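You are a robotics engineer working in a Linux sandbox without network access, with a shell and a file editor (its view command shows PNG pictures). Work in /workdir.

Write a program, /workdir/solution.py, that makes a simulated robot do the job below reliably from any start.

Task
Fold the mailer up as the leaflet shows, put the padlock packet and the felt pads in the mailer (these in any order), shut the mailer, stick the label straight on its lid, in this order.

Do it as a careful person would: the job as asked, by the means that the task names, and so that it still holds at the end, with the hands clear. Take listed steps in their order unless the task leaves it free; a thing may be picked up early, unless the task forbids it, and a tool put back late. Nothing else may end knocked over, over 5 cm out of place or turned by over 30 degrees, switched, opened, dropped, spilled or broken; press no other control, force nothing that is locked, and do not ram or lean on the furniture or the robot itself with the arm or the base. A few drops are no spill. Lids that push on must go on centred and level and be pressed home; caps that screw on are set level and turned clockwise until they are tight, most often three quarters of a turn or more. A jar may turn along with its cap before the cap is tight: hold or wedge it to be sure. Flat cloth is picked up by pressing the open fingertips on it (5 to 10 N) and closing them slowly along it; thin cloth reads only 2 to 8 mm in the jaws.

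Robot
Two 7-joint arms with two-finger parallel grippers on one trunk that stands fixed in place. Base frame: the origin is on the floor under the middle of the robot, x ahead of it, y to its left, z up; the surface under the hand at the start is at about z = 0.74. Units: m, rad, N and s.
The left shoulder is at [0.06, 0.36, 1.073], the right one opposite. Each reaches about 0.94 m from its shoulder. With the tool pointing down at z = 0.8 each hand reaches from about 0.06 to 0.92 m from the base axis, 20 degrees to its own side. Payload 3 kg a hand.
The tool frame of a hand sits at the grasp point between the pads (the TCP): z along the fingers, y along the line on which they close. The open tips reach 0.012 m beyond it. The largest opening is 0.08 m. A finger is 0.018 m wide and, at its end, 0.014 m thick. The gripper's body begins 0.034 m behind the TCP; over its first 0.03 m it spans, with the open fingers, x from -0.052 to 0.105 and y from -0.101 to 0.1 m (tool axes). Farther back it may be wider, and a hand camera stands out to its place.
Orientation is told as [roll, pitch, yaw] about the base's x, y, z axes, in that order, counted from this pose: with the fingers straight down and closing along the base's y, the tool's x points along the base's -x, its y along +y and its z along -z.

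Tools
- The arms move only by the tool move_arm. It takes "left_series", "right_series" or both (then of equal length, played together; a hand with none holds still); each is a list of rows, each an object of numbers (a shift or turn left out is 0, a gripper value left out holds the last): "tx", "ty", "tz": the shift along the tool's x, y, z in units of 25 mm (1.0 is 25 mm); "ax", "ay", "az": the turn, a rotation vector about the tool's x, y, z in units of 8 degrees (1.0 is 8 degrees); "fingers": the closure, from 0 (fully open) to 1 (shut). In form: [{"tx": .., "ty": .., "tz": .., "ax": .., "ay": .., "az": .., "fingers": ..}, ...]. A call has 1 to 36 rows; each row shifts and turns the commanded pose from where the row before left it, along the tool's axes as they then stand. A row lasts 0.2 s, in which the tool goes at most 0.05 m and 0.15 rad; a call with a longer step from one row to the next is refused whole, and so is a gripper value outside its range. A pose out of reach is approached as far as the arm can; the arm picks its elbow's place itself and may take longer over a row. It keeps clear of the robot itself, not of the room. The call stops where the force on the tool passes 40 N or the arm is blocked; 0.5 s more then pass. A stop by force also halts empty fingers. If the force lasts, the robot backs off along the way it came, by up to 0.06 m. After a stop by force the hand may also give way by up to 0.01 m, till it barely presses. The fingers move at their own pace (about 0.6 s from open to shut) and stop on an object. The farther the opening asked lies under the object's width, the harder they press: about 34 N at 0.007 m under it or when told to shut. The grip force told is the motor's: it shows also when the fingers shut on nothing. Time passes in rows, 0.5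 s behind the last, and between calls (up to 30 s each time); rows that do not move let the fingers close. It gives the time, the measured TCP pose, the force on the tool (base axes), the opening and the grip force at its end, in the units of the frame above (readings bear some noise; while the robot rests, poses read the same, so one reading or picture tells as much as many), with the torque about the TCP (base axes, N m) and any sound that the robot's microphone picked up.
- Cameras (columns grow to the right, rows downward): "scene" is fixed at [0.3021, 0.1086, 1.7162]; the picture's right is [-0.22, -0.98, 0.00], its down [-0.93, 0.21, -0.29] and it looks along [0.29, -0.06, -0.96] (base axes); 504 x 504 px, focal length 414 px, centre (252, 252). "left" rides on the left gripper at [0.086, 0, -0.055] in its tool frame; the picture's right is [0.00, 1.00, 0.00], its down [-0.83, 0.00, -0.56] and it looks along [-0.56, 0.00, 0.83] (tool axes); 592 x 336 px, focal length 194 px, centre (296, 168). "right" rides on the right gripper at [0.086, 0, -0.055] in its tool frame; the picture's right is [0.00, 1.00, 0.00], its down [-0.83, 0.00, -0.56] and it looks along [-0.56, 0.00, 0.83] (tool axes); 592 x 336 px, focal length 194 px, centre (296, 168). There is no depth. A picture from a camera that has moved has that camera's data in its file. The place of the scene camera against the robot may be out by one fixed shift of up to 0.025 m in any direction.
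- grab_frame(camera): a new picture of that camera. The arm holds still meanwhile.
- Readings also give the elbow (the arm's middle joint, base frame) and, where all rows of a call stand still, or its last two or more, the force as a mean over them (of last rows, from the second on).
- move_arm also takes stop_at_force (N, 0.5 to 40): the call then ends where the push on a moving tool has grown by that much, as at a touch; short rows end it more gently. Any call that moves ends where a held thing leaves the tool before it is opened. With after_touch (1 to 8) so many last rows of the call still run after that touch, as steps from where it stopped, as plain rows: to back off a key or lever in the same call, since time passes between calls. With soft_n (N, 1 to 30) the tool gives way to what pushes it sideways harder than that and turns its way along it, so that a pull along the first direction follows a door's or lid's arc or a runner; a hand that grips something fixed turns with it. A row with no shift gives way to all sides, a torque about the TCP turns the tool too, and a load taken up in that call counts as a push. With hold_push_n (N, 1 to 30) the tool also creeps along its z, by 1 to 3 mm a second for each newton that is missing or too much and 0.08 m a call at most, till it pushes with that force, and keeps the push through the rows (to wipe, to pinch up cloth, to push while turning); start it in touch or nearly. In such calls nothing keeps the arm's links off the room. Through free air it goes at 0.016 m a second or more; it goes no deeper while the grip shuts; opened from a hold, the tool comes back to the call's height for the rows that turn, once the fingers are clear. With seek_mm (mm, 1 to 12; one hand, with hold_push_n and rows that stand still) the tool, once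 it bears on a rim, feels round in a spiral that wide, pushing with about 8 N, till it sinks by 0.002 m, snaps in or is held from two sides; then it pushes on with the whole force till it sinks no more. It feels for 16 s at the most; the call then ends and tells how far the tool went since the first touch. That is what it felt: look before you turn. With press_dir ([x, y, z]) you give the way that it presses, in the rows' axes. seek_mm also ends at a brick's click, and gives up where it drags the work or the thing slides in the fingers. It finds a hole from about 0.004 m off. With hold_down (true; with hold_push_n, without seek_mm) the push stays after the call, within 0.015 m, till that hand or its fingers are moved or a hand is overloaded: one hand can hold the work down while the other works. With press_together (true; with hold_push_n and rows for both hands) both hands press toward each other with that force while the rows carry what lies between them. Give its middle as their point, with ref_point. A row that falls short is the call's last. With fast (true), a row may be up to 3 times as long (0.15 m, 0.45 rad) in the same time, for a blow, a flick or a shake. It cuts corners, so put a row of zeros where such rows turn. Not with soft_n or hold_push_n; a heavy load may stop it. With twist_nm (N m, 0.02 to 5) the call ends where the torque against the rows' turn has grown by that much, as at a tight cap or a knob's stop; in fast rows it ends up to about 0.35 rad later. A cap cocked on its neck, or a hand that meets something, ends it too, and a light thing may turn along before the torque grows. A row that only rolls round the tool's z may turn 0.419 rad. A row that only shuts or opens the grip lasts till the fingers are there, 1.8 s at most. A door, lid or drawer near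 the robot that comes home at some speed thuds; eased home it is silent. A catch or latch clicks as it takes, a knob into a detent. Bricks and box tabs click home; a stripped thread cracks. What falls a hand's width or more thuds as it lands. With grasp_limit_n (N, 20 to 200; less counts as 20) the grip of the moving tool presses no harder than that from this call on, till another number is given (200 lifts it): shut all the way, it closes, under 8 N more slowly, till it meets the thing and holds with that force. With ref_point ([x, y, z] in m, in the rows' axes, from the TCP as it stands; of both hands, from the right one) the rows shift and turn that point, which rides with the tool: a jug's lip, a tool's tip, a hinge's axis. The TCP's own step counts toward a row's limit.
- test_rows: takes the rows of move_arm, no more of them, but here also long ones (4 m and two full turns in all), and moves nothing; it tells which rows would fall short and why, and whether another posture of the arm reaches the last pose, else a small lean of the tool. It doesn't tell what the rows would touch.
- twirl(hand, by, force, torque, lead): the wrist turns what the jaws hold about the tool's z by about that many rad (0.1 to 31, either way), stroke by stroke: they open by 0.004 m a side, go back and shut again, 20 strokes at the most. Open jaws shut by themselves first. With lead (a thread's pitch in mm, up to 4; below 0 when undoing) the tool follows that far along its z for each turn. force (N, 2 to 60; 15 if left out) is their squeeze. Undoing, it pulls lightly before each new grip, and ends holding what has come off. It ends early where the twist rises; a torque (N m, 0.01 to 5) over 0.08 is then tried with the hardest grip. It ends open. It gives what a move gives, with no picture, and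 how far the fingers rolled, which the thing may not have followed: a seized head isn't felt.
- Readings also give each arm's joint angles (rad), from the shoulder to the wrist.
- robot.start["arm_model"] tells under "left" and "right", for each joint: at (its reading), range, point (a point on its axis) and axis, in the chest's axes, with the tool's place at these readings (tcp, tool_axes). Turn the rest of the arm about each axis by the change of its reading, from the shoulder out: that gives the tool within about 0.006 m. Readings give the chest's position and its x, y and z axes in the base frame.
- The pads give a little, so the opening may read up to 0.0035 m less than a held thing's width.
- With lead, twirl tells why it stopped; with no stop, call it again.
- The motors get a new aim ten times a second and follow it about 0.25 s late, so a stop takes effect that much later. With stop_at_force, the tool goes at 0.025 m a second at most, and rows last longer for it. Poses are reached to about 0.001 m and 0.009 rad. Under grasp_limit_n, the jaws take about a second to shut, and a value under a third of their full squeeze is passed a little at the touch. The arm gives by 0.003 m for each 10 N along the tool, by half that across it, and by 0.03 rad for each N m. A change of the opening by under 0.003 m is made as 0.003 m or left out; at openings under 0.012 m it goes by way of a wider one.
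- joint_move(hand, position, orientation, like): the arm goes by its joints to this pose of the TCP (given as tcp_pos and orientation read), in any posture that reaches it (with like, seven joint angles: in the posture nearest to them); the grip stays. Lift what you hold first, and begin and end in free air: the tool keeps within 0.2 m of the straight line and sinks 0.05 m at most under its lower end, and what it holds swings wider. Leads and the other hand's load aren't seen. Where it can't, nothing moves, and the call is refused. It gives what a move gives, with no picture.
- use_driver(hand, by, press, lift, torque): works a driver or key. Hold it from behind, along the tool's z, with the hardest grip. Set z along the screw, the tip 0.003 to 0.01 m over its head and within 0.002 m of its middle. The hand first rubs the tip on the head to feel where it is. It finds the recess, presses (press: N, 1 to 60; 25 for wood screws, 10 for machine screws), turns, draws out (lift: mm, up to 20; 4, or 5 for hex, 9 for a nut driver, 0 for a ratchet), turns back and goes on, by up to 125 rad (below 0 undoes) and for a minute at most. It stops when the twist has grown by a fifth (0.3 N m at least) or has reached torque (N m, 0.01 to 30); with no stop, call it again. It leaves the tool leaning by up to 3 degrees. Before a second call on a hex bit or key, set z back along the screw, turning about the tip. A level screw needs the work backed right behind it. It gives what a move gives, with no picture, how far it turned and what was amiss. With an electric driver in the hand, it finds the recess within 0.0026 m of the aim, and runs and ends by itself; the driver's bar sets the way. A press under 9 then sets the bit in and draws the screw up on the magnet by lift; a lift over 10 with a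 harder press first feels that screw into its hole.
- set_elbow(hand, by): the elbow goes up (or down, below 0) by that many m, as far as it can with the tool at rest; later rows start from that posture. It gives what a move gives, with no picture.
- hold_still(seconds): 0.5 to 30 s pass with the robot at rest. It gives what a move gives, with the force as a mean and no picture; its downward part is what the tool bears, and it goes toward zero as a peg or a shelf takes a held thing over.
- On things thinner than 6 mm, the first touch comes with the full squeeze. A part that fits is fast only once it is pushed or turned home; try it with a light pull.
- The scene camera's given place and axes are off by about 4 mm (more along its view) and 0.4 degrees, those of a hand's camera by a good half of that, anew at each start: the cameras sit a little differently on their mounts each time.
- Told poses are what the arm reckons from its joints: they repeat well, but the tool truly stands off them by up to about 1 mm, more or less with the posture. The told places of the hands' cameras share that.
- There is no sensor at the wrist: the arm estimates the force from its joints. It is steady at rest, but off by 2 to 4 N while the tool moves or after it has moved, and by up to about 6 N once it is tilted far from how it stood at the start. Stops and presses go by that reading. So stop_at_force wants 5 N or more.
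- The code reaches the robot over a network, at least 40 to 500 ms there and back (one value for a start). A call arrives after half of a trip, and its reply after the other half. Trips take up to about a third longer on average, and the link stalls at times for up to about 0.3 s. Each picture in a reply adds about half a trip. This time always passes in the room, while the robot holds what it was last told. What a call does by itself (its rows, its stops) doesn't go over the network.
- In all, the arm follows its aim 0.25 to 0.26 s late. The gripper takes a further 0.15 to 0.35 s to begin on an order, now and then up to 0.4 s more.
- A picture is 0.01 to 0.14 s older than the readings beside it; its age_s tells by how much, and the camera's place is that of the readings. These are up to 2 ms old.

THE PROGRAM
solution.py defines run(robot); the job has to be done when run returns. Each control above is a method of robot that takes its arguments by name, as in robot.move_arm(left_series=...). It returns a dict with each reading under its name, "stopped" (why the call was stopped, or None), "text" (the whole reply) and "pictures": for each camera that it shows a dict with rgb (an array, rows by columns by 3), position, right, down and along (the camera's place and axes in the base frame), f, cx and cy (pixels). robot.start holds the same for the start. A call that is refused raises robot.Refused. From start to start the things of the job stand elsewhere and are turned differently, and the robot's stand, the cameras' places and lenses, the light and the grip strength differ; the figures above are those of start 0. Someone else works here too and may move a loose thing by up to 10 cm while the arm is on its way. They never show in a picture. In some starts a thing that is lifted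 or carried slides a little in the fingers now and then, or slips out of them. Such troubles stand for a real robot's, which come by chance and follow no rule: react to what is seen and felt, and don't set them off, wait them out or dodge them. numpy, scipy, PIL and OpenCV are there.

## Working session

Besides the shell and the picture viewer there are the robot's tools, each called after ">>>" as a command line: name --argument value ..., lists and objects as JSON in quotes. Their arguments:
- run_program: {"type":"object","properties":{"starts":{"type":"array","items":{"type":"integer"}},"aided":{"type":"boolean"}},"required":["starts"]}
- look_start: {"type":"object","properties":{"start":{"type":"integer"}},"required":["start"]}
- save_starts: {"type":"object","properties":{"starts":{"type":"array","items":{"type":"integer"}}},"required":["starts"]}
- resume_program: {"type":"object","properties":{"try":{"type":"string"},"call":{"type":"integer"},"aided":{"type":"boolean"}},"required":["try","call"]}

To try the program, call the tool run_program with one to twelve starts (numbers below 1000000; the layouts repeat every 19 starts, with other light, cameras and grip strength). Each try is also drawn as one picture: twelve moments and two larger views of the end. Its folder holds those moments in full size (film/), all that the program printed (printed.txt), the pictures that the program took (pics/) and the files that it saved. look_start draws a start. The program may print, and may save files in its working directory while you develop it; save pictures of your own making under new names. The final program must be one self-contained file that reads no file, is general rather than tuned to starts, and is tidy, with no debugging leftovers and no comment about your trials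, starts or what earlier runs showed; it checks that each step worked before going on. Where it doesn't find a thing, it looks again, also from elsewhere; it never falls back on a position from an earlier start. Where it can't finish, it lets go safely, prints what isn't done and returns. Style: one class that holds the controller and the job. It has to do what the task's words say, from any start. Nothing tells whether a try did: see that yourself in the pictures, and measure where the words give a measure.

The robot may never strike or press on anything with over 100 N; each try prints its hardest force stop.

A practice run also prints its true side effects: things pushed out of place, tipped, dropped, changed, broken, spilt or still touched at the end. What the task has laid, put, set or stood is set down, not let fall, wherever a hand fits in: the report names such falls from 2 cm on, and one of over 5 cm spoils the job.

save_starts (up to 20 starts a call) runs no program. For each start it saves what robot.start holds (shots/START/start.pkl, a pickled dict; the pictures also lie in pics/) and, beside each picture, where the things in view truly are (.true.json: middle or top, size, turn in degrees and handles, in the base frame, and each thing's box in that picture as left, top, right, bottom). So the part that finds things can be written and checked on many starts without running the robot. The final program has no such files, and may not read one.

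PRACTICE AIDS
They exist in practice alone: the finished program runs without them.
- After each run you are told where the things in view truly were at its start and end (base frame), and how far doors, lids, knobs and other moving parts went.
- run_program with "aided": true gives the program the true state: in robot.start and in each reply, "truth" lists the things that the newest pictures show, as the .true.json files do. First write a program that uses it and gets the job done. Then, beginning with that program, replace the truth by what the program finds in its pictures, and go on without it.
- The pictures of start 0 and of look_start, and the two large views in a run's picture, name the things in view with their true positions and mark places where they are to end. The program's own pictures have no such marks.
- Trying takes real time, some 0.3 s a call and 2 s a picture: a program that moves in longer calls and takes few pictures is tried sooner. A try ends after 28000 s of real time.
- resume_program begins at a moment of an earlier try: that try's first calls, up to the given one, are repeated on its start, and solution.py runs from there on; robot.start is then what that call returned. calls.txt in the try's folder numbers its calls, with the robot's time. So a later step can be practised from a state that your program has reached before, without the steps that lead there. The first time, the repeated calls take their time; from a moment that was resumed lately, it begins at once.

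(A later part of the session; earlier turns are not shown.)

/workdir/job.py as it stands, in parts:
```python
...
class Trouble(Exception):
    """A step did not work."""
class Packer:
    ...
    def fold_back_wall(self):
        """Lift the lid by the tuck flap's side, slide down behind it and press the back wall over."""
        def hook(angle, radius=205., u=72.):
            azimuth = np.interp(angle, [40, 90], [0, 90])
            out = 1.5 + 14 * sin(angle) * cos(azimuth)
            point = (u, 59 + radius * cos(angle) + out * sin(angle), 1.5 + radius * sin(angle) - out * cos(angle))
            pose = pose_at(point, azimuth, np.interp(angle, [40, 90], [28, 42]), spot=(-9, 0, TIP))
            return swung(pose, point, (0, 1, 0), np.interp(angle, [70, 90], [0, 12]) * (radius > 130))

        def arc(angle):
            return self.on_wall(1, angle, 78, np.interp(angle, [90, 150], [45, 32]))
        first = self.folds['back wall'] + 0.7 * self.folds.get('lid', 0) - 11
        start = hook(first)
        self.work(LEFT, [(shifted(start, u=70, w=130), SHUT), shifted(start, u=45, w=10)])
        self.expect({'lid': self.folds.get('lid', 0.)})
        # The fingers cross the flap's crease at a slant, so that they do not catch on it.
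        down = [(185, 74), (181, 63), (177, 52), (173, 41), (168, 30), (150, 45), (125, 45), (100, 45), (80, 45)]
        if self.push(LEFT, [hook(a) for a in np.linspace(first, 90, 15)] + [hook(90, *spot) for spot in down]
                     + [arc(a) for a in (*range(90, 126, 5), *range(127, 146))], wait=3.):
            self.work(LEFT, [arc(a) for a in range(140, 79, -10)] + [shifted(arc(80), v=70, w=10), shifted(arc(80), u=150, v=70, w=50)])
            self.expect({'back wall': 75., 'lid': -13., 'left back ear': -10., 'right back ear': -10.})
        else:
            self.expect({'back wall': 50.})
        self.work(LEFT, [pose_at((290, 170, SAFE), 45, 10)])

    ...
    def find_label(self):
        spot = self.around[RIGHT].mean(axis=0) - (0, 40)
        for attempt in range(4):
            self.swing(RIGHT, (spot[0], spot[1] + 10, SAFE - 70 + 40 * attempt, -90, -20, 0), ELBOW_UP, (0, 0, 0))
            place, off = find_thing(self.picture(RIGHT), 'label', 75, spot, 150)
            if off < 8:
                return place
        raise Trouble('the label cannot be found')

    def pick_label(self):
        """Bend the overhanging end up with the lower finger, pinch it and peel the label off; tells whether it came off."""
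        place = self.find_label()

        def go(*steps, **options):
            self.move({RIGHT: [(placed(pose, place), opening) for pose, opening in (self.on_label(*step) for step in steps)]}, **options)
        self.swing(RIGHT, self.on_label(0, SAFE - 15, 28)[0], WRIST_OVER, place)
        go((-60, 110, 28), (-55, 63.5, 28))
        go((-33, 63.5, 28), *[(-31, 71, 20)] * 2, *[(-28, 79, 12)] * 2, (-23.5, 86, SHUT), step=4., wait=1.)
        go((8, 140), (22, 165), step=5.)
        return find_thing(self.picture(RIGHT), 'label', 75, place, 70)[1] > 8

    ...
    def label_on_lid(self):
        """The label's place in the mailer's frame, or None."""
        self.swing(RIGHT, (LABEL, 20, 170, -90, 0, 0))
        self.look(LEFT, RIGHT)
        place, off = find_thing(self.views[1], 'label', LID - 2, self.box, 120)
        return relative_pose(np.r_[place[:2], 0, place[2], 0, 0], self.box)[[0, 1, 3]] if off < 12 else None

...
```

```bash
cd /workdir && cat dev.py full_driver.py lg; cat t3.py
```

```text
"""development harness: truth, logging, clearances, resume"""
import sys,pickle,os,json,itertools
sys.path.insert(0,'/workdir')
import numpy as np, cv2
from PIL import Image
import job
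from job import *
SHORT={'front wall':'FW','back wall':'BW','lid':'LID','tuck flap':'TF','base':'base'}
for S,s_ in (('left','l'),('right','r')):
    for a,b in (('front ear','FE'),('back ear','BE'),('outer wall','OW'),('wall top','WT'),('inner wall','IW'),('lid wing','WG')): SHORT[S+' '+a]=s_+b
def boxpts(x,y,z,d=5):
    g=[np.linspace(a,b,max(2,int(abs(b-a)/d)+1)) for a,b in (x,y,z)]
    P=np.array(list(itertools.product(*g)))
    return P[np.any([(P[:,i]==g[i][0])|(P[:,i]==g[i][-1]) for i in range(3)],0)]
def cyl(r,z):
    return np.array([(r*cos(a),r*sin(a),zz) for a in range(0,360,10) for zz in np.arange(z[0],z[1]+1,8)])
FIX={'body':np.r_[boxpts((-21,21),(-100,100),(-50,-34)),boxpts((-29,29),(-100,100),(-100,-55))],'block':boxpts((-52,-28),(-18,18),(-83,-45)),
     'stalk':boxpts((30,75),(-10,10),(-78,-62)),'cam':boxpts((75,112),(-21,21),(-80,-47)),'link7':cyl(46,(-230,-105))}
def hand_parts(pose,gap):
    F=np.array([(x,gap/2+t*np.interp(z,[-34,-23,5,12.4],[24,24,14,13.5]),z) for x in (-9,-3,3,9) for t in (0,.5,1) for z in np.linspace(-34,12.4,17)])
    R=axes(pose)
    return {k:P@R.T+pose[:3] for k,P in {**FIX,'f+':F,'f-':F*[1,-1,1]}.items()}
def poly_dist(P,poly):
    poly=np.array(poly,float); a=poly; b=np.roll(poly,-1,0); e=b-a
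    t=np.clip(((P[:,None,:2]-a)*e).sum(2)/(e*e).sum(1),0,1)
    d=np.linalg.norm(P[:,None,:2]-a-t[...,None]*e,axis=2).min(1)
    cr=e[:,0]*(P[:,None,1]-a[:,1])-e[:,1]*(P[:,None,0]-a[:,0])
    d[(cr>=0).all(1)|(cr<=0).all(1)]=0
    return np.hypot(d,np.maximum(abs(P[:,2]-1.5)-1.5,0))
def clearance(pose,gap,frames,lim=4):
    out=[]
    for k,P in hand_parts(pose,gap).items():
        if P[:,2].min()<lim: out.append('%s/table %.0f'%(k,P[:,2].min()))
        for n,(R,t) in frames.items():
            d=poly_dist((P-t)@R,PANELS[n][3]).min()
            if d<lim: out.append('%s/%s %.0f'%(k,SHORT[n],d))
    return out
def hands_apart(a,ga,b,gb):
    from scipy.spatial import cKDTree
    A=hand_parts(a,ga);B=hand_parts(b,gb); T={k:cKDTree(P) for k,P in B.items()}
    return min((T[kb].query(P)[0].min(),ka,kb) for ka,P in A.items() for kb in B)
def arm_points(model,chest,q):
    """joint origins and axes in the bench frame"""
    R=np.eye(3);t=np.zeros(3);out=[]
    for P,A,at,qq in zip(model['point'],model['axis'],model['at'],q):
        p=R@P+t; a=R@A; out.append((TO_BENCH@(p+chest-TABLE)*1000,TO_BENCH@a))
        Q=turn(a/np.linalg.norm(a),np.degrees(qq-at)); R=Q@R; t=Q@(t-p)+p
    return out
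def arm_spheres(model,chest,q,pose,gap):
    J=arm_points(model,chest,q); S=[]
    def cap(n,a,b,r): S.extend((n,*(a+(b-a)*t),r) for t in np.linspace(0,1,8))
    el,a4=J[3]; wr,a6=J[5]; a5=J[4][1]*np.sign(J[4][1]@(wr-el)); z=axes(pose)[:,2]
    cap('elbow',el-60*a4,el+60*a4,60); cap('upper',J[1][0],J[2][0],60); cap('fore',wr-330*a5,wr-200*a5,58)
    cap('plate',wr-200*a5-50*a6,wr-85*a6,38); cap('l6',wr-80*a6,wr+20*a6,50); cap('l7',pose[:3]-125*z,pose[:3]-270*z,46)
    for k,P in hand_parts(pose,gap).items():
        if k!='link7': S.extend((k,*p,0) for p in P[::7])
    return [x[0] for x in S],np.array([x[1:] for x in S])
def arms_apart(A,B):
    D=np.linalg.norm(A[1][:,None,:3]-B[1][None,:,:3],axis=2)-A[1][:,None,3]-B[1][None,:,3]
    # margin to the controller's guard
    ka,kb=[np.array([{'body':0,'block':1,'cam':1,'stalk':1,'f+':1,'f-':1,'l7':2,'l6':3}.get(n,4) for n in X[0]]) for X in (A,B)]
    D=D-np.array([[0,0,40,58,50],[0,0,25,35,30],[40,25,20,20,20],[58,35,20,10,10],[50,30,20,10,10]])[ka][:,kb]
    i,j=np.unravel_index(D.argmin(),D.shape); return D.min(),A[0][i],B[0][j]
def relative(pose,place):
    c,s=cos(place[2]),sin(place[2]); d=pose[:2]-place[:2]
    return np.r_[c*d[0]+s*d[1],-s*d[0]+c*d[1],pose[2],pose[3]-place[2],pose[4:]]
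def bench(p): return TO_BENCH@(np.array(p)-TABLE)*1000
class Tap:
    def __init__(s,robot,dev): s.qf=open('calls.pkl','wb'); pickle.dump(('start',{},{a:b for a,b in robot.start.items() if a not in ('pictures','truth')}),s.qf); s.r=robot; s.d=dev; s.start=robot.start; s.Refused=robot.Refused
    def __getattr__(s,k):
        def call(**kw):
            rep=getattr(s.r,k)(**kw); s.d.calls+=1; s.d.note(rep)
            pickle.dump((k,kw,{a:b for a,b in rep.items() if a not in ('pictures','truth')}),s.qf); s.qf.flush(); return rep
        return call
def where():
    f=sys._getframe(1)
    while f.f_code.co_name in ('report','play','follow','bear','move','work','both','where','push','lift','go','feel','swing','release'): f=f.f_back
    return '%s:%d'%(f.f_code.co_name[:12],f.f_lineno)
def traced(cls,*names):
    for n in names:
        def wrap(s,*a,_f=getattr(Packer,n),_n=n,**k):
            r=_f(s,*a,**k); s.mark(_n+(' -> %s'%(np.round(r,1) if isinstance(r,np.ndarray) else r,) if r is not None else '')+' '+s.status()); return r
        setattr(cls,n,wrap)
class Dev(Packer):
    KEEP=None
    def __init__(s,robot,resume=None,edge=None):
        s.f=open('log.txt','w'); s.ff=open('full.txt','w'); s.T={}; s.calls=0; s.npic=0; s.fresh=set(); s.quiet=False; s.model=robot.start.get('arm_model')
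        super().__init__(Tap(robot,s))
        if resume:
            d=pickle.load(open('/workdir/runs/%s/state_%d.pkl'%resume,'rb')); s.__dict__.update(d); s.npic=0; s.told=d.get('told',dict(s.aim))
        s.note(robot.start)
    def mark(s,name):
        pickle.dump({k:v for k,v in s.__dict__.items() if k not in ('f','ff','robot','reply','quiet','views')},open('state_%d.pkl'%s.calls,'wb'))
        s.log('== %s: call %d, t=%.0f'%(name,s.calls,s.reply['time']))
    def log(s,*a,hush=False):
        print(*a,file=s.ff,flush=True)
        if not hush: print(*a,file=s.f,flush=True)
    def note(s,rep):
        t=rep.get('truth')
        if t is not None:
            t=t.get('things',[]) if isinstance(t,dict) else t
            s.fresh={x['name'] for x in t}
            for x in t: s.T[x['name']]=x
    def true_place(s,name='mailer'):
        m=s.T[name]; yaw=m['yaw']+90
        if name=='mailer':
            for n,sg in (('front wall',-1),('back wall',1)):
                if 'mailer '+n in s.fresh and 'mailer' not in s.fresh: pass
        return np.r_[bench(m['centre'])[:2],(yaw+180)%360-180]
    def true_folds(s): return {k[7:]:x['now'] for k,x in s.T.items() if 'now' in x and k[7:] in PANELS}
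    def true_frames(s):
        fr=panel_frames(s.true_place(),s.true_folds())
        return fr
    def status(s):
        if 'mailer' not in s.T: return ''
        o=' '.join('%s%s=%.0f'%('' if 'mailer '+k in s.fresh else '~',SHORT[k],a) for k,a in s.true_folds().items() if abs(a)>1.5)
        m=s.T['mailer']; ref=s.box if s.box is not None else np.zeros(3)
        r=relative(np.r_[bench(m['centre']),s.true_place()[2],0,0],ref)
        for n in getattr(s,'things',()):
            t=s.T.get(n)
            if t: o+=' %s%s[%.0f %.0f %.0f|%.0f t%s]'%('' if n in s.fresh else '~',n[:3],*relative(np.r_[bench(t['centre']),(t['yaw']+(90 if 'label' in n else 0)),0,0],ref)[:4],t['tilt'])
        return o+' %sbox[%.0f %.0f %.0f|%.0f] t%s'%('' if 'mailer' in s.fresh else '~',*r[:4],m['tilt'])
    def play(s,goals,step,options):
        n=super().play(goals,step,options); s.report(list(goals[0]),n==len(goals) and 'out of reach' not in s.reply['text']); return n
    def report(s,paths,ok):
        hush=s.quiet and ok and 'click' not in s.reply['text'] and max(np.linalg.norm(s.force(h)) for h in HAND)<32
        t='%d %5.1f %s'%(s.calls,s.reply['time'],where())
        ref=s.box if s.box is not None else np.zeros(3)
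        for h in paths:
            m=s.measured(h); e=m-s.told[h]
            t+=' %s[%.0f %.0f %.0f]'%(HAND[h][0].upper(),*relative(m,ref)[:3])
            if abs(e).max()>1.5: t+=' e[%.0f %.0f %.0f|%.0f]'%(*e[:3],abs(e[3:]).max())
            if np.linalg.norm(s.force(h))>4: t+=' F[%.0f %.0f %.0f]'%tuple(s.force(h))
            if 0.5<s.gap(h)<78.5: t+=' g%.1f'%s.gap(h)+('/%.0fN'%s.reply[HAND[h]+'_grip_force'] if s.reply[HAND[h]+'_grip_force']>2 else '')
            if 'mailer' in s.T and s.T['mailer']['tilt']<3:
                c=clearance(m,s.gap(h),s.true_frames(),2.5)
                if c: t+=' {'+', '.join(c)+'}'
        d=arms_apart(*[arm_spheres(s.model[HAND[h]],np.array(s.reply['chest position']),s.reply[HAND[h]+'_joint angles'],s.measured(h),s.gap(h)) for h in HAND])
        if d[0]<8: t+=' ARMS %.0f %s/%s'%d
        for h in paths:
            q=np.array(s.reply[HAND[h]+'_joint angles']); r=np.array(s.model[HAND[h]]['range']); m=np.minimum(q-r[:,0],r[:,1]-q)
            if m.min()<0.15: t+=' LIM %s q%d=%.2f'%(HAND[h][0],m.argmin()+1,q[m.argmin()])
        if s.reply['stopped']: t+=' STOP '+str(s.reply['stopped'])[11:80]
        for l in s.reply['text'].split('\n'):
            k=l.split(':')[0]
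            if not (k.startswith(('left_','right_','chest','time','stop')) or 'joints allow' in k): t+=' | '+l.replace('approached as far as the arm can','')[:130]
        st=s.status()
        if st!=getattr(s,'laststatus',None): t+='\n        '+st
        s.laststatus=st; s.log(t,hush=hush); return ok
    def picture(s,side):
        p=remounted(s.snap(HAND[side],'L%d'%sys._getframe(2).f_lineno,False),s.mount[side]); return {**p,'side':side,'card':card_evidence(p,s.edge)}
    def look(s,*a,**k):
        m=super().look(*a,**k); s.log('   look@%d moved %.0f share %.2f box'%(sys._getframe(1).f_lineno,m,s.share),s.box.round(0),'err',(s.box-s.true_place()).round(1),' '.join('%s:%.0f'%(SHORT[n],s.folds[n]) for n in sorted(s.loose) if 'ear' not in n),'|',s.status()); s.laststatus=s.status(); return m
    def looks_more_like(s,folds):
        r=super().looks_more_like(folds); s.log('   more like',folds,r,'%.0f'%(covered(s.views,s.box,{**s.folds,**folds})-covered(s.views,s.box,s.folds))); return r
    def swing(s,side,*a,**k):
        super().swing(side,*a,**k)
        if not s.quiet or s.reply['stopped']: s.log('   swing',HAND[side],np.round(s.reply[HAND[side]+'_joint angles'],1),s.reply['stopped'] or '')
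    def snap(s,cam='scene',tag='',say=True):
        s.npic+=1; p=s.robot.grab_frame(camera=cam)['pictures'][cam]; n='p%02d_%s_%s'%(s.npic,cam,tag)
        pickle.dump({**p,'truth':dict(s.T),'fresh':s.fresh,'edge':s.edge,'mount':s.mount,'box':s.box,'folds':dict(s.folds),'loose':set(s.loose),'hands':{h:(s.measured(h),s.gap(h)) for h in HAND}},open(n+'.pkl','wb')); Image.fromarray(np.array(p['rgb'],np.uint8)).save(n+'.png')
        st=s.status()
        if say: s.log('   (%s) %s'%(tag,st)); s.laststatus=st
        return p
    def tab(s,side=RIGHT):
        f=s.true_folds(); n=HAND[side]; a,b,c=[f[n+' '+k] for k in ('outer wall','wall top','inner wall')]
        p=np.array([98.3,1.5])
        for L,t in ((62.9,a),(6.9,a+b),(63.9,a+b+c)): p=p+L*np.array([cos(t),sin(t)])
        s.log('      TAB OW %.1f WT %.1f IW %.1f -> u %.1f w %.1f  FE %.1f BE %.1f FW %.1f BW %.1f %s'%(a,b,c,*p,f[n+' front ear'],f[n+' back ear'],f['front wall'],f['back wall'],''.join('~' for k in ('outer wall','wall top','inner wall') if 'mailer '+n+' '+k not in s.fresh)))

traced(Dev,'slide_to_edge','crease_walls','fold_back_wall','fold_front_wall','fold_walls','pinch_front_wall','fold_ears','raise_side','crease_wall_top','take_flap','stand_lid','roll_inner_wall','bend_lid_back','fold_left_side','fold_right_side','pick_packet','lay_packet','pack','fold_wing','fold_wings','shut_lid','close_mailer','pick_label','lay_label','smooth_label','label_on_lid')
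def guarded(c,f):
    import traceback
    try: f()
    except BaseException as e:
        c.log('EXC',repr(e),[(x.name,x.lineno) for x in traceback.extract_tb(e.__traceback__)][1:]); c.snap('scene','exc')
import sys; sys.path.insert(0,'/workdir')
from dev import *
def run(robot):
    c=Dev(robot); c.quiet=True
    def f():
        c.fold_mailer()
        c.things=('padlock packet','felt pads')
        c.pack()
        c.things=()
        c.close_mailer()
        c.things=('address label',)
        c.stick_label()
        c.log('DONE'); c.snap()
    guarded(c,f)
#!/bin/bash
# lg run from-pattern [n] [width] [file]: compact log
awk -v p="$2" '$0~p{f=1} f' /workdir/runs/$1/${5:-log}.txt | awk '/^        [~a-zA-Z]/{printf " >>%s\n",substr($0,8);next}{print}' | sed -E 's/~?[lr](FE|BE|OW|WT|IW)=(8[7-9]|9[0-3]|-?[0-4]) //g; s/~?(FW|BW)=(89|90|91) //g; s/: call ([0-9]+), t=[0-9]+/ #\1/' | cut -c1-${4:-220} | head -${3:-30}
from fake import *
import sys,warnings; warnings.filterwarnings('ignore')
from t7 import rect,layout,EDGE,things,b
import job
STAGES=os.environ.get('ST','wspcl')
class D(Dry):
    def look(s,*a,**k):
        if 'lid' in k.get('unsure',()): s.folds['lid']=90
        return 0
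    def holds_card(s,side): return s.robot.g[HAND[side]]<0.005 and abs(abs(relative_pose(s.aim[side],s.box)[0])-64)<25 and s.aim[side][2]<260 or sys._getframe(1).f_code.co_name=='take_flap'
    def label_on_lid(s): s.swing(RIGHT, (LABEL, 20, 170, -90, 0, 0)); return np.array([LABEL,0,0])
    def pick_label(s): Packer.pick_label(s); return True
    def looks_more_like(s,f): return False
    def bear(s,side,f): s.move({side:[shifted(s.aim[side],w=-3)]}); return True
    def picture(s,side): return None
    def gap(s,side): return 46.
    def feel(s,side,depth): s.move({side:[shifted(s.aim[side],w=-min(depth,27))]})
    def lay_packet(s,n,a): Packer.lay_packet(s,n,a); return True
    def watch(s,h):
        for k,Q in dev.hand_parts(s.robot.pose(h),s.robot.g[h]*1000).items():
            for n,O,H in (('feeder',s.around[RIGHT],78),('label',s.label,80),('board',s.around[LEFT],37)):
                Q_=Q[Q[:,2]<H+1]
                if len(Q_):
                    d=np.linalg.norm(Q_[::3,None,:2]-O[None],axis=2).min()
                    if d<12 and not (s.card==2 and n=='board' and k[0]=='f') and not (s.card==1 and n!='board' and k[0]=='f'): s.near[h[0]+':'+k+'/'+n]=min(s.near.get(h[0]+':'+k+'/'+n,99),d)
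        if s.card:
            for c in dev.clearance(s.robot.pose(h),s.robot.g[h]*1000,panel_frames(s.box,s.folds),4):
                k,d=c.split(); k=h[0]+':'+k
                if (k[2]!='f' or s.card>1) and float(d)<2: s.near[k]=min(s.near.get(k,99),float(d))
    def move(s,paths,**kw): Packer.move(s,paths,**kw)
    def play(s,goals,step,options):
        paths=goals[0]; s.robot.watch=s.watch; s.near={}; s.robot.reset(); n=Packer.play(s,goals,step,options); w=s.robot.worst; o=''
        for h in paths:
            if w[HAND[h]][0]<0.06: o+=' %s:q%d'%(HAND[h][0],w[HAND[h]][1])
        if w['arms'][0]<8: o+=' arms %.0f %s/%s'%w['arms']
        if w['short']>1: o+=' SHORT %.0f'%w['short']
        if w['jump']>.6: o+=' jump'
        o+=''.join(' %s %.0f'%kv for kv in s.near.items())
        if o: s.out.append(dev.where()+o)
        return n
def one(s):
    c=D(Fake()); c.folds={}; c.out=[]; c.box,F_,B=layout(s); c.around={LEFT:B,RIGHT:F_}; c.edge=EDGE[s]; T=things(s); c.card=0; l=T['address label']; c.label=rect(b(l['centre'])[:2],l['yaw']+90,30,42.5)
    def ft(p,name,sup,near,reach,boxed=False):
        if reach==80: return np.r_[near[:2],0],0
        t=T['address label' if name=='label' else name]; return np.r_[b(t['centre'])[:2],(t['yaw']+(90 if name=='label' else 0)+90)%180-90],0
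    job.find_thing=ft; job.share_in_mailer=lambda *a:1
    if 'w' in STAGES:
        for h in HAND: c.swing(h,ABOVE_CORNER)
        c.fold_walls()
    else:
        c.box=np.array([40,c.edge+97,0.]); c.folds={'back wall':75,'lid':-13,'front wall':90}
        c.swing(LEFT,(250,20,250,10,0,0)); c.swing(RIGHT,(170,70,260,90,0,0))
    if 's' in STAGES: c.fold_left_side(); c.fold_right_side()
    else:
        c.bring_clear(0, {LEFT: [(235, -140, 190)], RIGHT: [(230, -30, 30), (141, -60, 130)]}); c.out=[]
        c.folds={k:90. for k in PANELS if 'wall' in k or 'ear' in k}; c.folds['lid']=-50; c.folds['tuck flap']=57
    c.out.append('place:0 %s'%c.box[:2])
    c.card=2
    if 'p' in STAGES: c.pack()
    c.card=0
    if 'c' in STAGES: c.close_mailer()
    else:
        c.folds={k:90. for k in PANELS if k!='base'}
        for h in HAND: c.swing(h,ASIDE)
    c.card=1
    if 'l' in STAGES: c.stick_label()
    return c.out+['time:9999 %.0f'%c.reply['time']]
if __name__=='__main__':
    from multiprocessing import Pool
    S=list(map(int,sys.argv[1:])) or range(19)
    with Pool(2) as p: R=p.map(one,S)
    by={}
    for s,out in zip(S,R):
        for o in out: k,v=o.split(' ',1); by.setdefault(k,[]).append('%d{%s}'%(s,v))
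    for k,v in sorted(by.items(),key=lambda kv:int(kv[0].split(':')[1])): print(k,len(v),' '.join(v)[:int(os.environ.get('W',200))])
```

```bash
cd /workdir && cp job.py job_old7.py && python3 - <<'E'
s=open('job.py').read()
s=s.replace("down = [(185, 74), (181, 63), (177, 52), (173, 41), (168, 30), (150, 45), (125, 45), (100, 45), (80, 45)]","down = [(186, 78), (182, 70), (178, 62), (174, 54), (170, 46), (150, 50), (125, 50), (100, 48), (80, 45)]")
s=s.replace("""            if off < 8:
                return place
        raise Trouble('the label cannot be found')""","""            if off < 11:
                return place
        raise Trouble('the label cannot be found')""")
s=s.replace("place, 70)[1] > 8","place, 70)[1] > 11")
s=s.replace("[[0, 1, 3]] if off < 12 else None","[[0, 1, 3]] if off < 14 else None")
open('job.py','w').write(s)
E
grep -n "down = " job_old6.py job_old5.py | head; export OMP_NUM_THREADS=1 OPENBLAS_NUM_THREADS=1; ST=w timeout 500 python3 t3.py 2 11 0 17
```

```text
job_old6.py:890:        down = self.aim[LEFT]
job_old5.py:822:        down = self.aim[LEFT]
place:0 4 2{[ 40. 460.]} 11{[ 20. 460.]} 0{[ 20. 458.]} 17{[  0. 460.]}
time:9999 4 2{174} 11{172} 0{174} 17{172}
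```

```bash
cd /workdir && ls runs | tail -8; grep -n "fold_back" runs/048_start8/log.txt runs/048_start9/log.txt | cut -c1-260 | head -20; grep -n -A8 "def fold_back_wall" job_old6.py | head -5;  grep -n -B1 -A3 "self.push(LEFT, \[hook" job_old6.py
```

```text
045_start0
046_start12
047_start12
048_start12
048_start14
048_start15
048_start8
048_start9
runs/048_start8/log.txt:9:51  96.4 fold_back_wa:684 L[-66 76 181] {f+/LID 0, f+/TF 0, f-/LID 0, f-/TF 0} STOP row 28 (left hand): the force on the tool passed its limit at 40 N (t
runs/048_start8/log.txt:11:== fold_back_wall LID=-6 BW=67 FW=38 box[3 -17 1|4] t0: call 56, t=114
runs/048_start9/log.txt:8:51 106.7 fold_back_wa:684 L[-67 74 181] {f+/LID 0, f+/TF 0, f-/LID 0, f-/TF 0} STOP row 28 (left hand): the force on the tool passed its limit at 40 N (t
runs/048_start9/log.txt:10:== fold_back_wall LID=-8 FW=38 BW=69 box[1 -15 1|3] t0: call 56, t=126
657:    def fold_back_wall(self):
658-        """Lift the lid by the tuck flap's side, slide down behind it and press the back wall over."""
659-        def hook(angle, radius=205.):
660-            azimuth = np.interp(angle, [40, 90], [0, 90])
661-            out = 1.5 + 14 * sin(angle) * cos(azimuth)
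672-        self.expect({'lid': self.folds.get('lid', 0.)})
673:        if self.push(LEFT, [hook(a) for a in np.linspace(first, 90, 15)] + [hook(90, radius) for radius in range(180, 79, -25)]
674-                     + [arc(a) for a in (*range(90, 126, 5), *range(127, 146))], wait=3.):
675-            self.work(LEFT, [arc(a) for a in range(140, 79, -10)] + [shifted(arc(80), v=70, w=10), shifted(arc(80), u=150, v=70, w=50)])
676-            self.expect({'back wall': 75., 'lid': -13., 'left back ear': -10., 'right back ear': -10.})
```

```bash
cd /workdir && cp full_driver.py solution.py
```

```text
(no output)
```

>>> run_program --starts '[1,2,3,4,5,6]' --aided true

```text
start 1: the program ran to its end; ended at 671 s after 308 calls; force stops 0; side effects: none; picture: runs/049_start1/film.png
truly, at the start (base frame, m): mailer middle [0.359, 0.061, 0.741], turned -77.0 degrees; padlock packet middle [0.516, 0.408, 0.765], turned 124.0 degrees; mailer inside top [0.363, 0.061, 0.743], turned -77.0 degrees; felt pads middle [0.43, 0.358, 0.763], turned 115.0 degrees; address label middle [0.551, -0.35, 0.815], turned -70.0 degrees; order board middle [0.473, 0.383, 0.747], turned 120.0 degrees; mailer left back ear middle [0.418, 0.199, 0.741], turned to 0.0 degrees (shut 90.0, open 0.0); mailer left lid wing middle [0.509, 0.21, 0.741], turned to 0.0 degrees (shut 90.0, open 0.0); mailer left inner wall middle [0.313, 0.254, 0.741], turned to 0.0 degrees (shut 90.0, open 0.0); mailer left wall top middle [0.321, 0.221, 0.741], turned to 0.0 degrees (shut 90.0, open 0.0); mailer left outer wall middle [0.329, 0.187, 0.741], turned to -0.0 degrees (shut 90.0, open 0.0); mailer right lid wing middle [0.56, -0.005, 0.741], turned to 0.0 degrees (shut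 90.0, open 0.0); mailer right back ear middle [0.474, -0.037, 0.741], turned to 0.0 degrees (shut 90.0, open 0.0); label feeder middle [0.589, -0.336, 0.777], turned -70.0 degrees; mailer leaflet middle [0.837, -0.023, 0.873], turned -88.0 degrees; mailer back wall middle [0.448, 0.082, 0.741], turned to -0.0 degrees (shut 90.0, open 0.0)
truly, at the end (base frame, m): address label middle [0.447, -0.018, 0.804], turned -90.0 degrees; mailer lid middle [0.447, 0.002, 0.802], turned to 91.5 degrees (shut 90.0, open 0.0); mailer right wall top middle [0.447, -0.093, 0.804], turned to 93.2 degrees (shut 90.0, open 0.0); mailer back wall middle [0.505, 0.003, 0.773], turned to 90.8 degrees (shut 90.0, open 0.0); mailer right lid wing middle [0.448, -0.086, 0.779], turned to 89.0 degrees (shut 90.0, open 0.0); mailer right inner wall middle [0.447, -0.09, 0.773], turned to 86.1 degrees (shut 90.0, open 0.0); mailer left wall top middle [0.445, 0.097, 0.804], turned to 92.1 degrees (shut 90.0, open 0.0); mailer right outer wall middle [0.448, -0.097, 0.773], turned to 89.6 degrees (shut 90.0, open 0.0); mailer tuck flap middle [0.39, 0.001, 0.772], turned to 88.1 degrees (shut 90.0, open 0.0); mailer front wall middle [0.387, 0.001, 0.773], turned to 89.3 degrees (shut 90.0, open 0.0); mailer right front ear middle [0.414, -0.094, 0.772], turned to 89.5 degrees (shut 90.0, open 0.0); mailer left lid wing middle [0.446, 0.089, 0.779], turned to 89.0 degrees (shut 90.0, open 0.0); mailer left inner wall middle [0.445, 0.093, 0.773], turned to 87.2 degrees (shut 90.0, open 0.0); mailer left outer wall middle [0.445, 0.1, 0.773], turned to 89.6 degrees (shut 90.0, open 0.0); mailer left front ear middle [0.412, 0.096, 0.772], turned to 89.5 degrees (shut 90.0, open 0.0); order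 board middle [0.473, 0.383, 0.747], turned 120.0 degrees
truly, parts that move: mailer left back ear turns from 90 (shut) to 0 (open) degrees: 0 at the start, -7.1 to 148.7 on the way, 89.5 at the end; mailer left lid wing turns from 90 (shut) to 0 (open) degrees: 0 at the start, 0 to 154.1 on the way, 89 at the end; mailer left inner wall turns from 90 (shut) to 0 (open) degrees: 0 at the start, 0 to 103.9 on the way, 87.2 at the end; mailer left wall top turns from 90 (shut) to 0 (open) degrees: 0 at the start, 0 to 99.3 on the way, 92.1 at the end; mailer left outer wall turns from 90 (shut) to 0 (open) degrees: -0 at the start, -0 to 90.4 on the way, 89.6 at the end; mailer right lid wing turns from 90 (shut) to 0 (open) degrees: 0 at the start, 0 to 152.8 on the way, 89 at the end; mailer right back ear turns from 90 (shut) to 0 (open) degrees: 0 at the start, -7.1 to 159 on the way, 89.5 at the end; mailer back wall turns from 90 (shut) to 0 (open) degrees: -0 at the start, -0 to 138.3 on the way, 90.8 at the end

start 2: the program ran to its end; ended at 663 s after 307 calls; force stops 1, the hardest at 40 N; side effects: none; picture: runs/049_start2/film.png
truly, at the start (base frame, m): mailer middle [0.518, 0.058, 0.741], turned -80.0 degrees; padlock packet middle [0.633, 0.304, 0.765], turned 51.0 degrees; mailer inside top [0.522, 0.059, 0.743], turned -80.0 degrees; felt pads middle [0.56, 0.372, 0.763], turned 42.0 degrees; address label middle [0.606, -0.323, 0.815], turned -101.0 degrees; mailer right inner wall middle [0.552, -0.138, 0.741], turned to 0.0 degrees (shut 90.0, open 0.0); mailer right wall top middle [0.546, -0.104, 0.741], turned to 0.0 degrees (shut 90.0, open 0.0); mailer right outer wall middle [0.54, -0.07, 0.741],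 turned to -0.0 degrees (shut 90.0, open 0.0); label feeder middle [0.646, -0.33, 0.777], turned -101.0 degrees; mailer right back ear middle [0.627, -0.045, 0.741], turned to 0.0 degrees (shut 90.0, open 0.0); mailer right front ear middle [0.451, -0.076, 0.741], turned to -0.0 degrees (shut 90.0, open 0.0); mailer left inner wall middle [0.483, 0.254, 0.741], turned to 0.0 degrees (shut 90.0, open 0.0); mailer right lid wing middle [0.714, -0.019, 0.741], turned to 0.0 degrees (shut 90.0, open 0.0); mailer left wall top middle [0.489, 0.221, 0.741], turned to 0.0 degrees (shut 90.0, open 0.0); mailer left outer wall middle [0.495, 0.186, 0.741], turned to -0.0 degrees (shut 90.0, open 0.0); mailer left front ear middle [0.409, 0.162, 0.741], turned to -0.0 degrees (shut 90.0, open 0.0)
truly, at the end (base frame, m): address label middle [0.457, -0.039, 0.804], turned -89.0 degrees; mailer lid middle [0.457, -0.02, 0.802], turned to 91.5 degrees (shut 90.0, open 0.0); mailer right wall top middle [0.457, -0.115, 0.804], turned to 93.6 degrees (shut 90.0, open 0.0); mailer back wall middle [0.514, -0.019, 0.773], turned to 90.8 degrees (shut 90.0, open 0.0); mailer right lid wing middle [0.458, -0.107, 0.779], turned to 89.0 degrees (shut 90.0, open 0.0); mailer right inner wall middle [0.457, -0.111, 0.773], turned to 85.8 degrees (shut 90.0, open 0.0); mailer left wall top middle [0.454, 0.076, 0.804], turned to 92.0 degrees (shut 90.0, open 0.0); mailer right outer wall middle [0.457, -0.118, 0.773], turned to 89.6 degrees (shut 90.0, open 0.0); mailer tuck flap middle [0.4, -0.021, 0.772], turned to 88.1 degrees (shut 90.0, open 0.0); mailer front wall middle [0.396, -0.021, 0.773], turned to 89.3 degrees (shut 90.0, open 0.0); mailer right front ear middle [0.424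, -0.115, 0.772], turned to 89.5 degrees (shut 90.0, open 0.0); mailer left lid wing middle [0.455, 0.068, 0.779], turned to 89.0 degrees (shut 90.0, open 0.0); mailer left inner wall middle [0.454, 0.072, 0.773], turned to 87.3 degrees (shut 90.0, open 0.0); mailer left outer wall middle [0.454, 0.079, 0.773], turned to 89.6 degrees (shut 90.0, open 0.0); mailer left front ear middle [0.421, 0.075, 0.772], turned to 89.5 degrees (shut 90.0, open 0.0); order board middle [0.597, 0.338, 0.747], turned 47.0 degrees
truly, parts that move: mailer right inner wall turns from 90 (shut) to 0 (open) degrees: 0 at the start, 0 to 110.1 on the way, 85.8 at the end; mailer right wall top turns from 90 (shut) to 0 (open) degrees: 0 at the start, 0 to 99.6 on the way, 93.6 at the end; mailer right outer wall turns from 90 (shut) to 0 (open) degrees: -0 at the start, -0 to 90.4 on the way, 89.6 at the end; mailer right back ear turns from 90 (shut) to 0 (open) degrees: 0 at the start, -2.6 to 158.7 on the way, 89.5 at the end; mailer right front ear turns from 90 (shut) to 0 (open) degrees: -0 at the start, -59 to 154.1 on the way, 89.5 at the end; mailer left inner wall turns from 90 (shut) to 0 (open) degrees: 0 at the start, 0 to 99.5 on the way, 87.3 at the end; mailer right lid wing turns from 90 (shut) to 0 (open) degrees: 0 at the start, -1.6 to 154 on the way, 89 at the end; mailer left wall top turns from 90 (shut) to 0 (open) degrees: 0 at the start, 0 to 99.2 on the way, 92 at the end

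start 3: the program ran to its end; ended at 665 s after 303 calls; force stops 0; side effects: none; picture: runs/049_start3/film.png
truly, at the start (base frame, m): mailer middle [0.45, -0.019, 0.741], turned -93.0 degrees; padlock packet middle [0.698, 0.247, 0.765], turned 97.0 degrees; mailer inside top [0.454, -0.02, 0.743], turned -93.0 degrees; felt pads middle [0.598, 0.241, 0.763], turned 88.0 degrees; address label middle [0.527, -0.362, 0.815], turned -75.0 degrees; mailer right wall top middle [0.442, -0.184, 0.741], turned to 0.0 degrees (shut 90.0, open 0.0); mailer right inner wall middle [0.44, -0.218, 0.741], turned to 0.0 degrees (shut 90.0, open 0.0); mailer right back ear middle [0.533, -0.145, 0.741], turned to 0.0 degrees (shut 90.0, open 0.0); mailer right outer wall middle [0.444, -0.149, 0.741], turned to -0.0 degrees (shut 90.0, open 0.0); label feeder middle [0.566, -0.352, 0.777], turned -75.0 degrees; mailer right lid wing middle [0.625, -0.139, 0.741], turned to 0.0 degrees (shut 90.0, open 0.0); mailer right front ear middle [0.355, -0.136, 0.741], turned to -0.0 degrees (shut 90.0, open 0.0); mailer back wall middle [0.541, -0.024, 0.741], turned to -0.0 degrees (shut 90.0, open 0.0); order board middle [0.648, 0.244, 0.747], turned 93.0 degrees; mailer lid middle [0.63, -0.029, 0.741], turned to -0.0 degrees (shut 90.0, open 0.0); mailer front wall middle [0.36, -0.015, 0.741], turned to 0.0 degrees (shut 90.0, open 0.0)
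truly, at the end (base frame, m): address label middle [0.442, -0.093, 0.804], turned -88.0 degrees; mailer lid middle [0.445, -0.072, 0.802], turned to 91.4 degrees (shut 90.0, open 0.0); mailer right wall top middle [0.447, -0.167, 0.804], turned to 92.6 degrees (shut 90.0, open 0.0); mailer back wall middle [0.503, -0.07, 0.773], turned to 90.9 degrees (shut 90.0, open 0.0); mailer right lid wing middle [0.448, -0.159, 0.779], turned to 89.0 degrees (shut 90.0, open 0.0); mailer right inner wall middle [0.447, -0.163, 0.773], turned to 86.8 degrees (shut 90.0, open 0.0); mailer left wall top middle [0.442, 0.024, 0.804], turned to 91.5 degrees (shut 90.0, open 0.0); mailer right outer wall middle [0.448, -0.17, 0.773], turned to 89.6 degrees (shut 90.0, open 0.0); mailer tuck flap middle [0.388, -0.073, 0.772], turned to 88.2 degrees (shut 90.0, open 0.0); mailer front wall middle [0.385, -0.073, 0.773], turned to 89.4 degrees (shut 90.0, open 0.0); mailer right front ear middle [0.414, -0.168, 0.772], turned to 89.5 degrees (shut 90.0, open 0.0); mailer left lid wing middle [0.443, 0.016, 0.779], turned to 89.0 degrees (shut 90.0, open 0.0); mailer left inner wall middle [0.442, 0.02, 0.773], turned to 87.9 degrees (shut 90.0, open 0.0); mailer left outer wall middle [0.442, 0.027, 0.773], turned to 89.6 degrees (shut 90.0, open 0.0); mailer left front ear middle [0.409, 0.022, 0.772], turned to 89.5 degrees (shut 90.0, open 0.0); label feeder middle [0.565, -0.352, 0.777], turned -75.0 degrees
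truly, parts that move: mailer right wall top turns from 90 (shut) to 0 (open) degrees: 0 at the start, 0 to 99.1 on the way, 92.6 at the end; mailer right inner wall turns from 90 (shut) to 0 (open) degrees: 0 at the start, 0 to 110.2 on the way, 86.8 at the end; mailer right back ear turns from 90 (shut) to 0 (open) degrees: 0 at the start, -9.1 to 163.4 on the way, 89.5 at the end; mailer right outer wall turns from 90 (shut) to 0 (open) degrees: -0 at the start, -0 to 90.4 on the way, 89.6 at the end; mailer right lid wing turns from 90 (shut) to 0 (open) degrees: 0 at the start, -1.4 to 153.5 on the way, 89 at the end; mailer right front ear turns from 90 (shut) to 0 (open) degrees: -0 at the start, -58.1 to 150.2 on the way, 89.5 at the end; mailer back wall turns from 90 (shut) to 0 (open) degrees: -0 at the start, -0 to 139.2 on the way, 90.9 at the end; mailer lid turns from 90 (shut) to 0 (open) degrees: -0 at the start, -91.3 to 91.4 on the way, 91.4 at the end

start 4: the program ran to its end; ended at 679 s after 313 calls; force stops 0; side effects: none; picture: runs/049_start4/film.png
truly, at the start (base frame, m): mailer middle [0.469, 0.097, 0.741], turned -98.0 degrees; padlock packet middle [0.657, 0.463, 0.765], turned -155.0 degrees; mailer inside top [0.473, 0.097, 0.743], turned -98.0 degrees; felt pads middle [0.693, 0.37, 0.763], turned -164.0 degrees; address label middle [0.597, -0.253, 0.815], turned -109.0 degrees; mailer right back ear middle [0.539, -0.036, 0.741], turned to 0.0 degrees (shut 90.0, open 0.0); mailer right lid wing middle [0.631, -0.038, 0.741], turned to 0.0 degrees (shut 90.0, open 0.0); mailer right inner wall middle [0.44, -0.1, 0.741], turned to 0.0 degrees (shut 90.0, open 0.0); mailer right wall top middle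 [0.445, -0.066, 0.741], turned to 0.0 degrees (shut 90.0, open 0.0); label feeder middle [0.635, -0.266, 0.777], turned -109.0 degrees; mailer right outer wall middle [0.45, -0.031, 0.741], turned to -0.0 degrees (shut 90.0, open 0.0); mailer back wall middle [0.558, 0.084, 0.741], turned to -0.0 degrees (shut 90.0, open 0.0); mailer left inner wall middle [0.498, 0.294, 0.741], turned to 0.0 degrees (shut 90.0, open 0.0); mailer lid middle [0.646, 0.071, 0.741], turned to -0.0 degrees (shut 90.0, open 0.0); order board middle [0.675, 0.417, 0.747], turned -159.0 degrees; mailer right front ear middle [0.363, -0.01, 0.741], turned to -0.0 degrees (shut 90.0, open 0.0)
truly, at the end (base frame, m): address label middle [0.443, -0.019, 0.804], turned -90.0 degrees; mailer lid middle [0.447, 0.002, 0.802], turned to 91.5 degrees (shut 90.0, open 0.0); mailer right wall top middle [0.447, -0.093, 0.804], turned to 92.7 degrees (shut 90.0, open 0.0); mailer back wall middle [0.505, 0.003, 0.773], turned to 90.8 degrees (shut 90.0, open 0.0); mailer right lid wing middle [0.448, -0.085, 0.779], turned to 89.0 degrees (shut 90.0, open 0.0); mailer right inner wall middle [0.447, -0.089, 0.773], turned to 86.6 degrees (shut 90.0, open 0.0); mailer left wall top middle [0.446, 0.097, 0.804], turned to 91.8 degrees (shut 90.0, open 0.0); mailer right outer wall middle [0.447, -0.096, 0.773], turned to 89.6 degrees (shut 90.0, open 0.0); mailer tuck flap middle [0.39, 0.002, 0.772], turned to 88.1 degrees (shut 90.0, open 0.0); mailer front wall middle [0.387, 0.002, 0.773], turned to 89.3 degrees (shut 90.0, open 0.0); mailer right front ear middle [0.414, -0.093, 0.772], turned to 89.5 degrees (shut 90.0, open 0.0); mailer left lid wing middle [0.447, 0.09, 0.779], turned to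 89.0 degrees (shut 90.0, open 0.0); mailer left inner wall middle [0.446, 0.094, 0.773], turned to 87.6 degrees (shut 90.0, open 0.0); mailer left outer wall middle [0.446, 0.101, 0.773], turned to 89.6 degrees (shut 90.0, open 0.0); mailer left front ear middle [0.413, 0.097, 0.772], turned to 89.5 degrees (shut 90.0, open 0.0); label feeder middle [0.635, -0.266, 0.777], turned -109.0 degrees
truly, parts that move: mailer right back ear turns from 90 (shut) to 0 (open) degrees: 0 at the start, -6.7 to 162.6 on the way, 89.5 at the end; mailer right lid wing turns from 90 (shut) to 0 (open) degrees: 0 at the start, -1.1 to 153.1 on the way, 89 at the end; mailer right inner wall turns from 90 (shut) to 0 (open) degrees: 0 at the start, 0 to 110.6 on the way, 86.6 at the end; mailer right wall top turns from 90 (shut) to 0 (open) degrees: 0 at the start, 0 to 99.1 on the way, 92.7 at the end; mailer right outer wall turns from 90 (shut) to 0 (open) degrees: -0 at the start, -0 to 90.4 on the way, 89.6 at the end; mailer back wall turns from 90 (shut) to 0 (open) degrees: -0 at the start, -0 to 138.1 on the way, 90.8 at the end; mailer left inner wall turns from 90 (shut) to 0 (open) degrees: 0 at the start, 0 to 106 on the way, 87.6 at the end; mailer lid turns from 90 (shut) to 0 (open) degrees: -0 at the start, -88.7 to 91.5 on the way, 91.5 at the end

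start 5: the program ran to its end; ended at 525 s after 218 calls; force stops 1, the hardest at 40 N; side effects: none; picture: runs/049_start5/film.png
truly, at the start (base frame, m): mailer middle [0.364, -0.017, 0.741], turned -96.0 degrees; padlock packet middle [0.432, 0.333, 0.765], turned 16.0 degrees; mailer inside top [0.368, -0.017, 0.743], turned -96.0 degrees; felt pads middle [0.411, 0.431, 0.763], turned 7.0 degrees; address label middle [0.569, -0.284, 0.815], turned -114.0 degrees; mailer tuck flap middle [0.627, -0.047, 0.741], turned to -0.0 degrees (shut 90.0, open 0.0); mailer right lid wing middle [0.53, -0.147, 0.741], turned to 0.0 degrees (shut 90.0, open 0.0); mailer leaflet middle [0.82, -0.002, 0.873], turned -87.0 degrees; mailer lid middle [0.542, -0.037, 0.741], turned to -0.0 degrees (shut 90.0, open 0.0); label feeder middle [0.606, -0.301, 0.777], turned -114.0 degrees; order board middle [0.422, 0.382, 0.747], turned 12.0 degrees; mailer right back ear middle [0.439, -0.147, 0.741], turned to 0.0 degrees (shut 90.0, open 0.0); mailer back wall middle [0.454, -0.027, 0.741], turned to -0.0 degrees (shut 90.0, open 0.0); mailer left lid wing middle [0.555, 0.072, 0.741], turned to 0.0 degrees (shut 90.0, open 0.0); mailer left inner wall middle [0.386, 0.181, 0.741], turned to 0.0 degrees (shut 90.0, open 0.0); mailer left wall top middle [0.382, 0.147, 0.741], turned to 0.0 degrees (shut 90.0, open 0.0)
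truly, at the end (base frame, m): mailer middle [0.45, 0.003, 0.741], turned -90.0 degrees; padlock packet middle [0.419, 0.361, 0.765], turned 18.0 degrees; mailer inside top [0.454, 0.003, 0.743], turned -90.0 degrees; felt pads middle [0.412, 0.431, 0.763], turned 7.0 degrees; address label middle [0.569, -0.284, 0.815], turned -114.0 degrees; order board middle [0.422, 0.382, 0.747], turned 12.0 degrees; mailer right lid wing middle [0.552, -0.107, 0.843], turned to -0.6 degrees (shut 90.0, open 0.0); mailer right wall top middle [0.449, -0.092, 0.804], turned to 93.5 degrees (shut 90.0, open 0.0); label feeder middle [0.606, -0.301, 0.777], turned -114.0 degrees; mailer right outer wall middle [0.449, -0.096, 0.773], turned to 89.6 degrees (shut 90.0, open 0.0); mailer left wall top middle [0.45, 0.098, 0.804], turned to 91.9 degrees (shut 90.0, open 0.0); mailer right inner wall middle [0.449, -0.088, 0.773], turned to 85.9 degrees (shut 90.0, open 0.0); mailer left outer wall middle [0.45, 0.101, 0.773], turned to 89.6 degrees (shut 90.0, open 0.0); mailer left inner wall middle [0.45, 0.094, 0.773], turned to 87.5 degrees (shut 90.0, open 0.0); mailer left lid wing middle [0.552, 0.113, 0.843], turned to 0.0 degrees (shut 90.0, open 0.0); mailer tuck flap middle [0.591, 0.003, 0.908], turned to 54.7 degrees (shut 90.0, open 0.0)
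truly, parts that move: mailer tuck flap turns from 90 (shut) to 0 (open) degrees: -0 at the start, -1.3 to 103 on the way, 54.7 at the end; mailer right lid wing turns from 90 (shut) to 0 (open) degrees: 0 at the start, -0.6 to 0.3 on the way, -0.6 at the end; mailer lid turns from 90 (shut) to 0 (open) degrees: -0 at the start, -90.6 to 5.1 on the way, -48.8 at the end; mailer right back ear turns from 90 (shut) to 0 (open) degrees: 0 at the start, -7.8 to 159.8 on the way, 89.5 at the end; mailer back wall turns from 90 (shut) to 0 (open) degrees: -0 at the start, -0 to 138.6 on the way, 90.2 at the end; mailer left lid wing turns from 90 (shut) to 0 (open) degrees: 0 at the start, 0 to 0 on the way, 0 at the end; mailer left inner wall turns from 90 (shut) to 0 (open) degrees: 0 at the start, 0 to 110.9 on the way, 87.5 at the end; mailer left wall top turns from 90 (shut) to 0 (open) degrees: 0 at the start, 0 to 98.9 on the way, 91.9 at the end

start 6: the program ran to its end; ended at 370 s after 155 calls; force stops 5, the hardest at 46 N; side effects: order label feed is still touched; order front is still touched; picture: runs/049_start6/film.png
truly, at the start (base frame, m): mailer middle [0.384, 0.053, 0.741], turned -71.0 degrees; padlock packet middle [0.574, 0.46, 0.765], turned -167.0 degrees; mailer inside top [0.388, 0.054, 0.743], turned -71.0 degrees; felt pads middle [0.589, 0.361, 0.763], turned -176.0 degrees; address label middle [0.557, -0.242, 0.815], turned -77.0 degrees; mailer left back ear middle [0.43, 0.197, 0.741], turned to 0.0 degrees (shut 90.0, open 0.0); mailer left inner wall middle [0.32, 0.242, 0.741], turned to 0.0 degrees (shut 90.0, open 0.0); mailer left lid wing middle [0.519, 0.215, 0.741], turned to 0.0 degrees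 (shut 90.0, open 0.0); mailer left wall top middle [0.331, 0.209, 0.741], turned to 0.0 degrees (shut 90.0, open 0.0); mailer left outer wall middle [0.342, 0.176, 0.741], turned to -0.0 degrees (shut 90.0, open 0.0); order board middle [0.581, 0.41, 0.747], turned -171.0 degrees; mailer back wall middle [0.47, 0.082, 0.741], turned to -0.0 degrees (shut 90.0, open 0.0); mailer lid middle [0.554, 0.111, 0.741], turned to -0.0 degrees (shut 90.0, open 0.0); mailer left front ear middle [0.261, 0.139, 0.741], turned to -0.0 degrees (shut 90.0, open 0.0); mailer right back ear middle [0.507, -0.033, 0.741], turned to 0.0 degrees (shut 90.0, open 0.0); mailer right lid wing middle [0.59, 0.006, 0.741], turned to 0.0 degrees (shut 90.0, open 0.0)
truly, at the end (base frame, m): mailer middle [0.451, 0.051, 0.742], turned -90.0 degrees; padlock packet middle [0.574, 0.46, 0.765], turned -167.0 degrees; mailer inside top [0.455, 0.051, 0.743], turned -90.0 degrees; felt pads middle [0.589, 0.361, 0.763], turned -176.0 degrees; address label middle [0.557, -0.242, 0.815], turned -77.0 degrees; mailer right back ear middle [0.511, -0.07, 0.772], turned to 1.2 degrees (shut 90.0, open 0.0); mailer right lid wing middle [0.554, -0.059, 0.845], turned to 8.2 degrees (shut 90.0, open 0.0); mailer front wall middle [0.392, 0.051, 0.773], turned to 90.1 degrees (shut 90.0, open 0.0); mailer left wall top middle [0.451, 0.146, 0.804], turned to 92.2 degrees (shut 90.0, open 0.0); mailer left inner wall middle [0.451, 0.142, 0.773], turned to 87.2 degrees (shut 90.0, open 0.0); mailer left outer wall middle [0.451, 0.149, 0.773], turned to 89.6 degrees (shut 90.0, open 0.0); mailer right wall top middle [0.451, -0.114, 0.742], turned to 0.9 degrees (shut 90.0, open 0.0); mailer right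 outer wall middle [0.451, -0.079, 0.742], turned to 0.1 degrees (shut 90.0, open 0.0); mailer right inner wall middle [0.452, -0.148, 0.743], turned to 1.0 degrees (shut 90.0, open 0.0); mailer back wall middle [0.511, 0.051, 0.773], turned to 88.3 degrees (shut 90.0, open 0.0); label feeder middle [0.597, -0.232, 0.777], turned -77.0 degrees
truly, parts that move: mailer left back ear turns from 90 (shut) to 0 (open) degrees: 0 at the start, -6.5 to 147.1 on the way, 89.5 at the end; mailer left inner wall turns from 90 (shut) to 0 (open) degrees: 0 at the start, 0 to 110.8 on the way, 87.2 at the end; mailer left lid wing turns from 90 (shut) to 0 (open) degrees: 0 at the start, 0 to 0.1 on the way, 0 at the end; mailer left wall top turns from 90 (shut) to 0 (open) degrees: 0 at the start, -0.1 to 99.1 on the way, 92.2 at the end; mailer left outer wall turns from 90 (shut) to 0 (open) degrees: -0 at the start, -0 to 90.4 on the way, 89.6 at the end; mailer back wall turns from 90 (shut) to 0 (open) degrees: -0 at the start, -0 to 138 on the way, 88.3 at the end; mailer lid turns from 90 (shut) to 0 (open) degrees: -0 at the start, -86.7 to 3.4 on the way, -47.1 at the end; mailer left front ear turns from 90 (shut) to 0 (open) degrees: -0 at the start, -59.1 to 151.4 on the way, 89.5 at the end
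```

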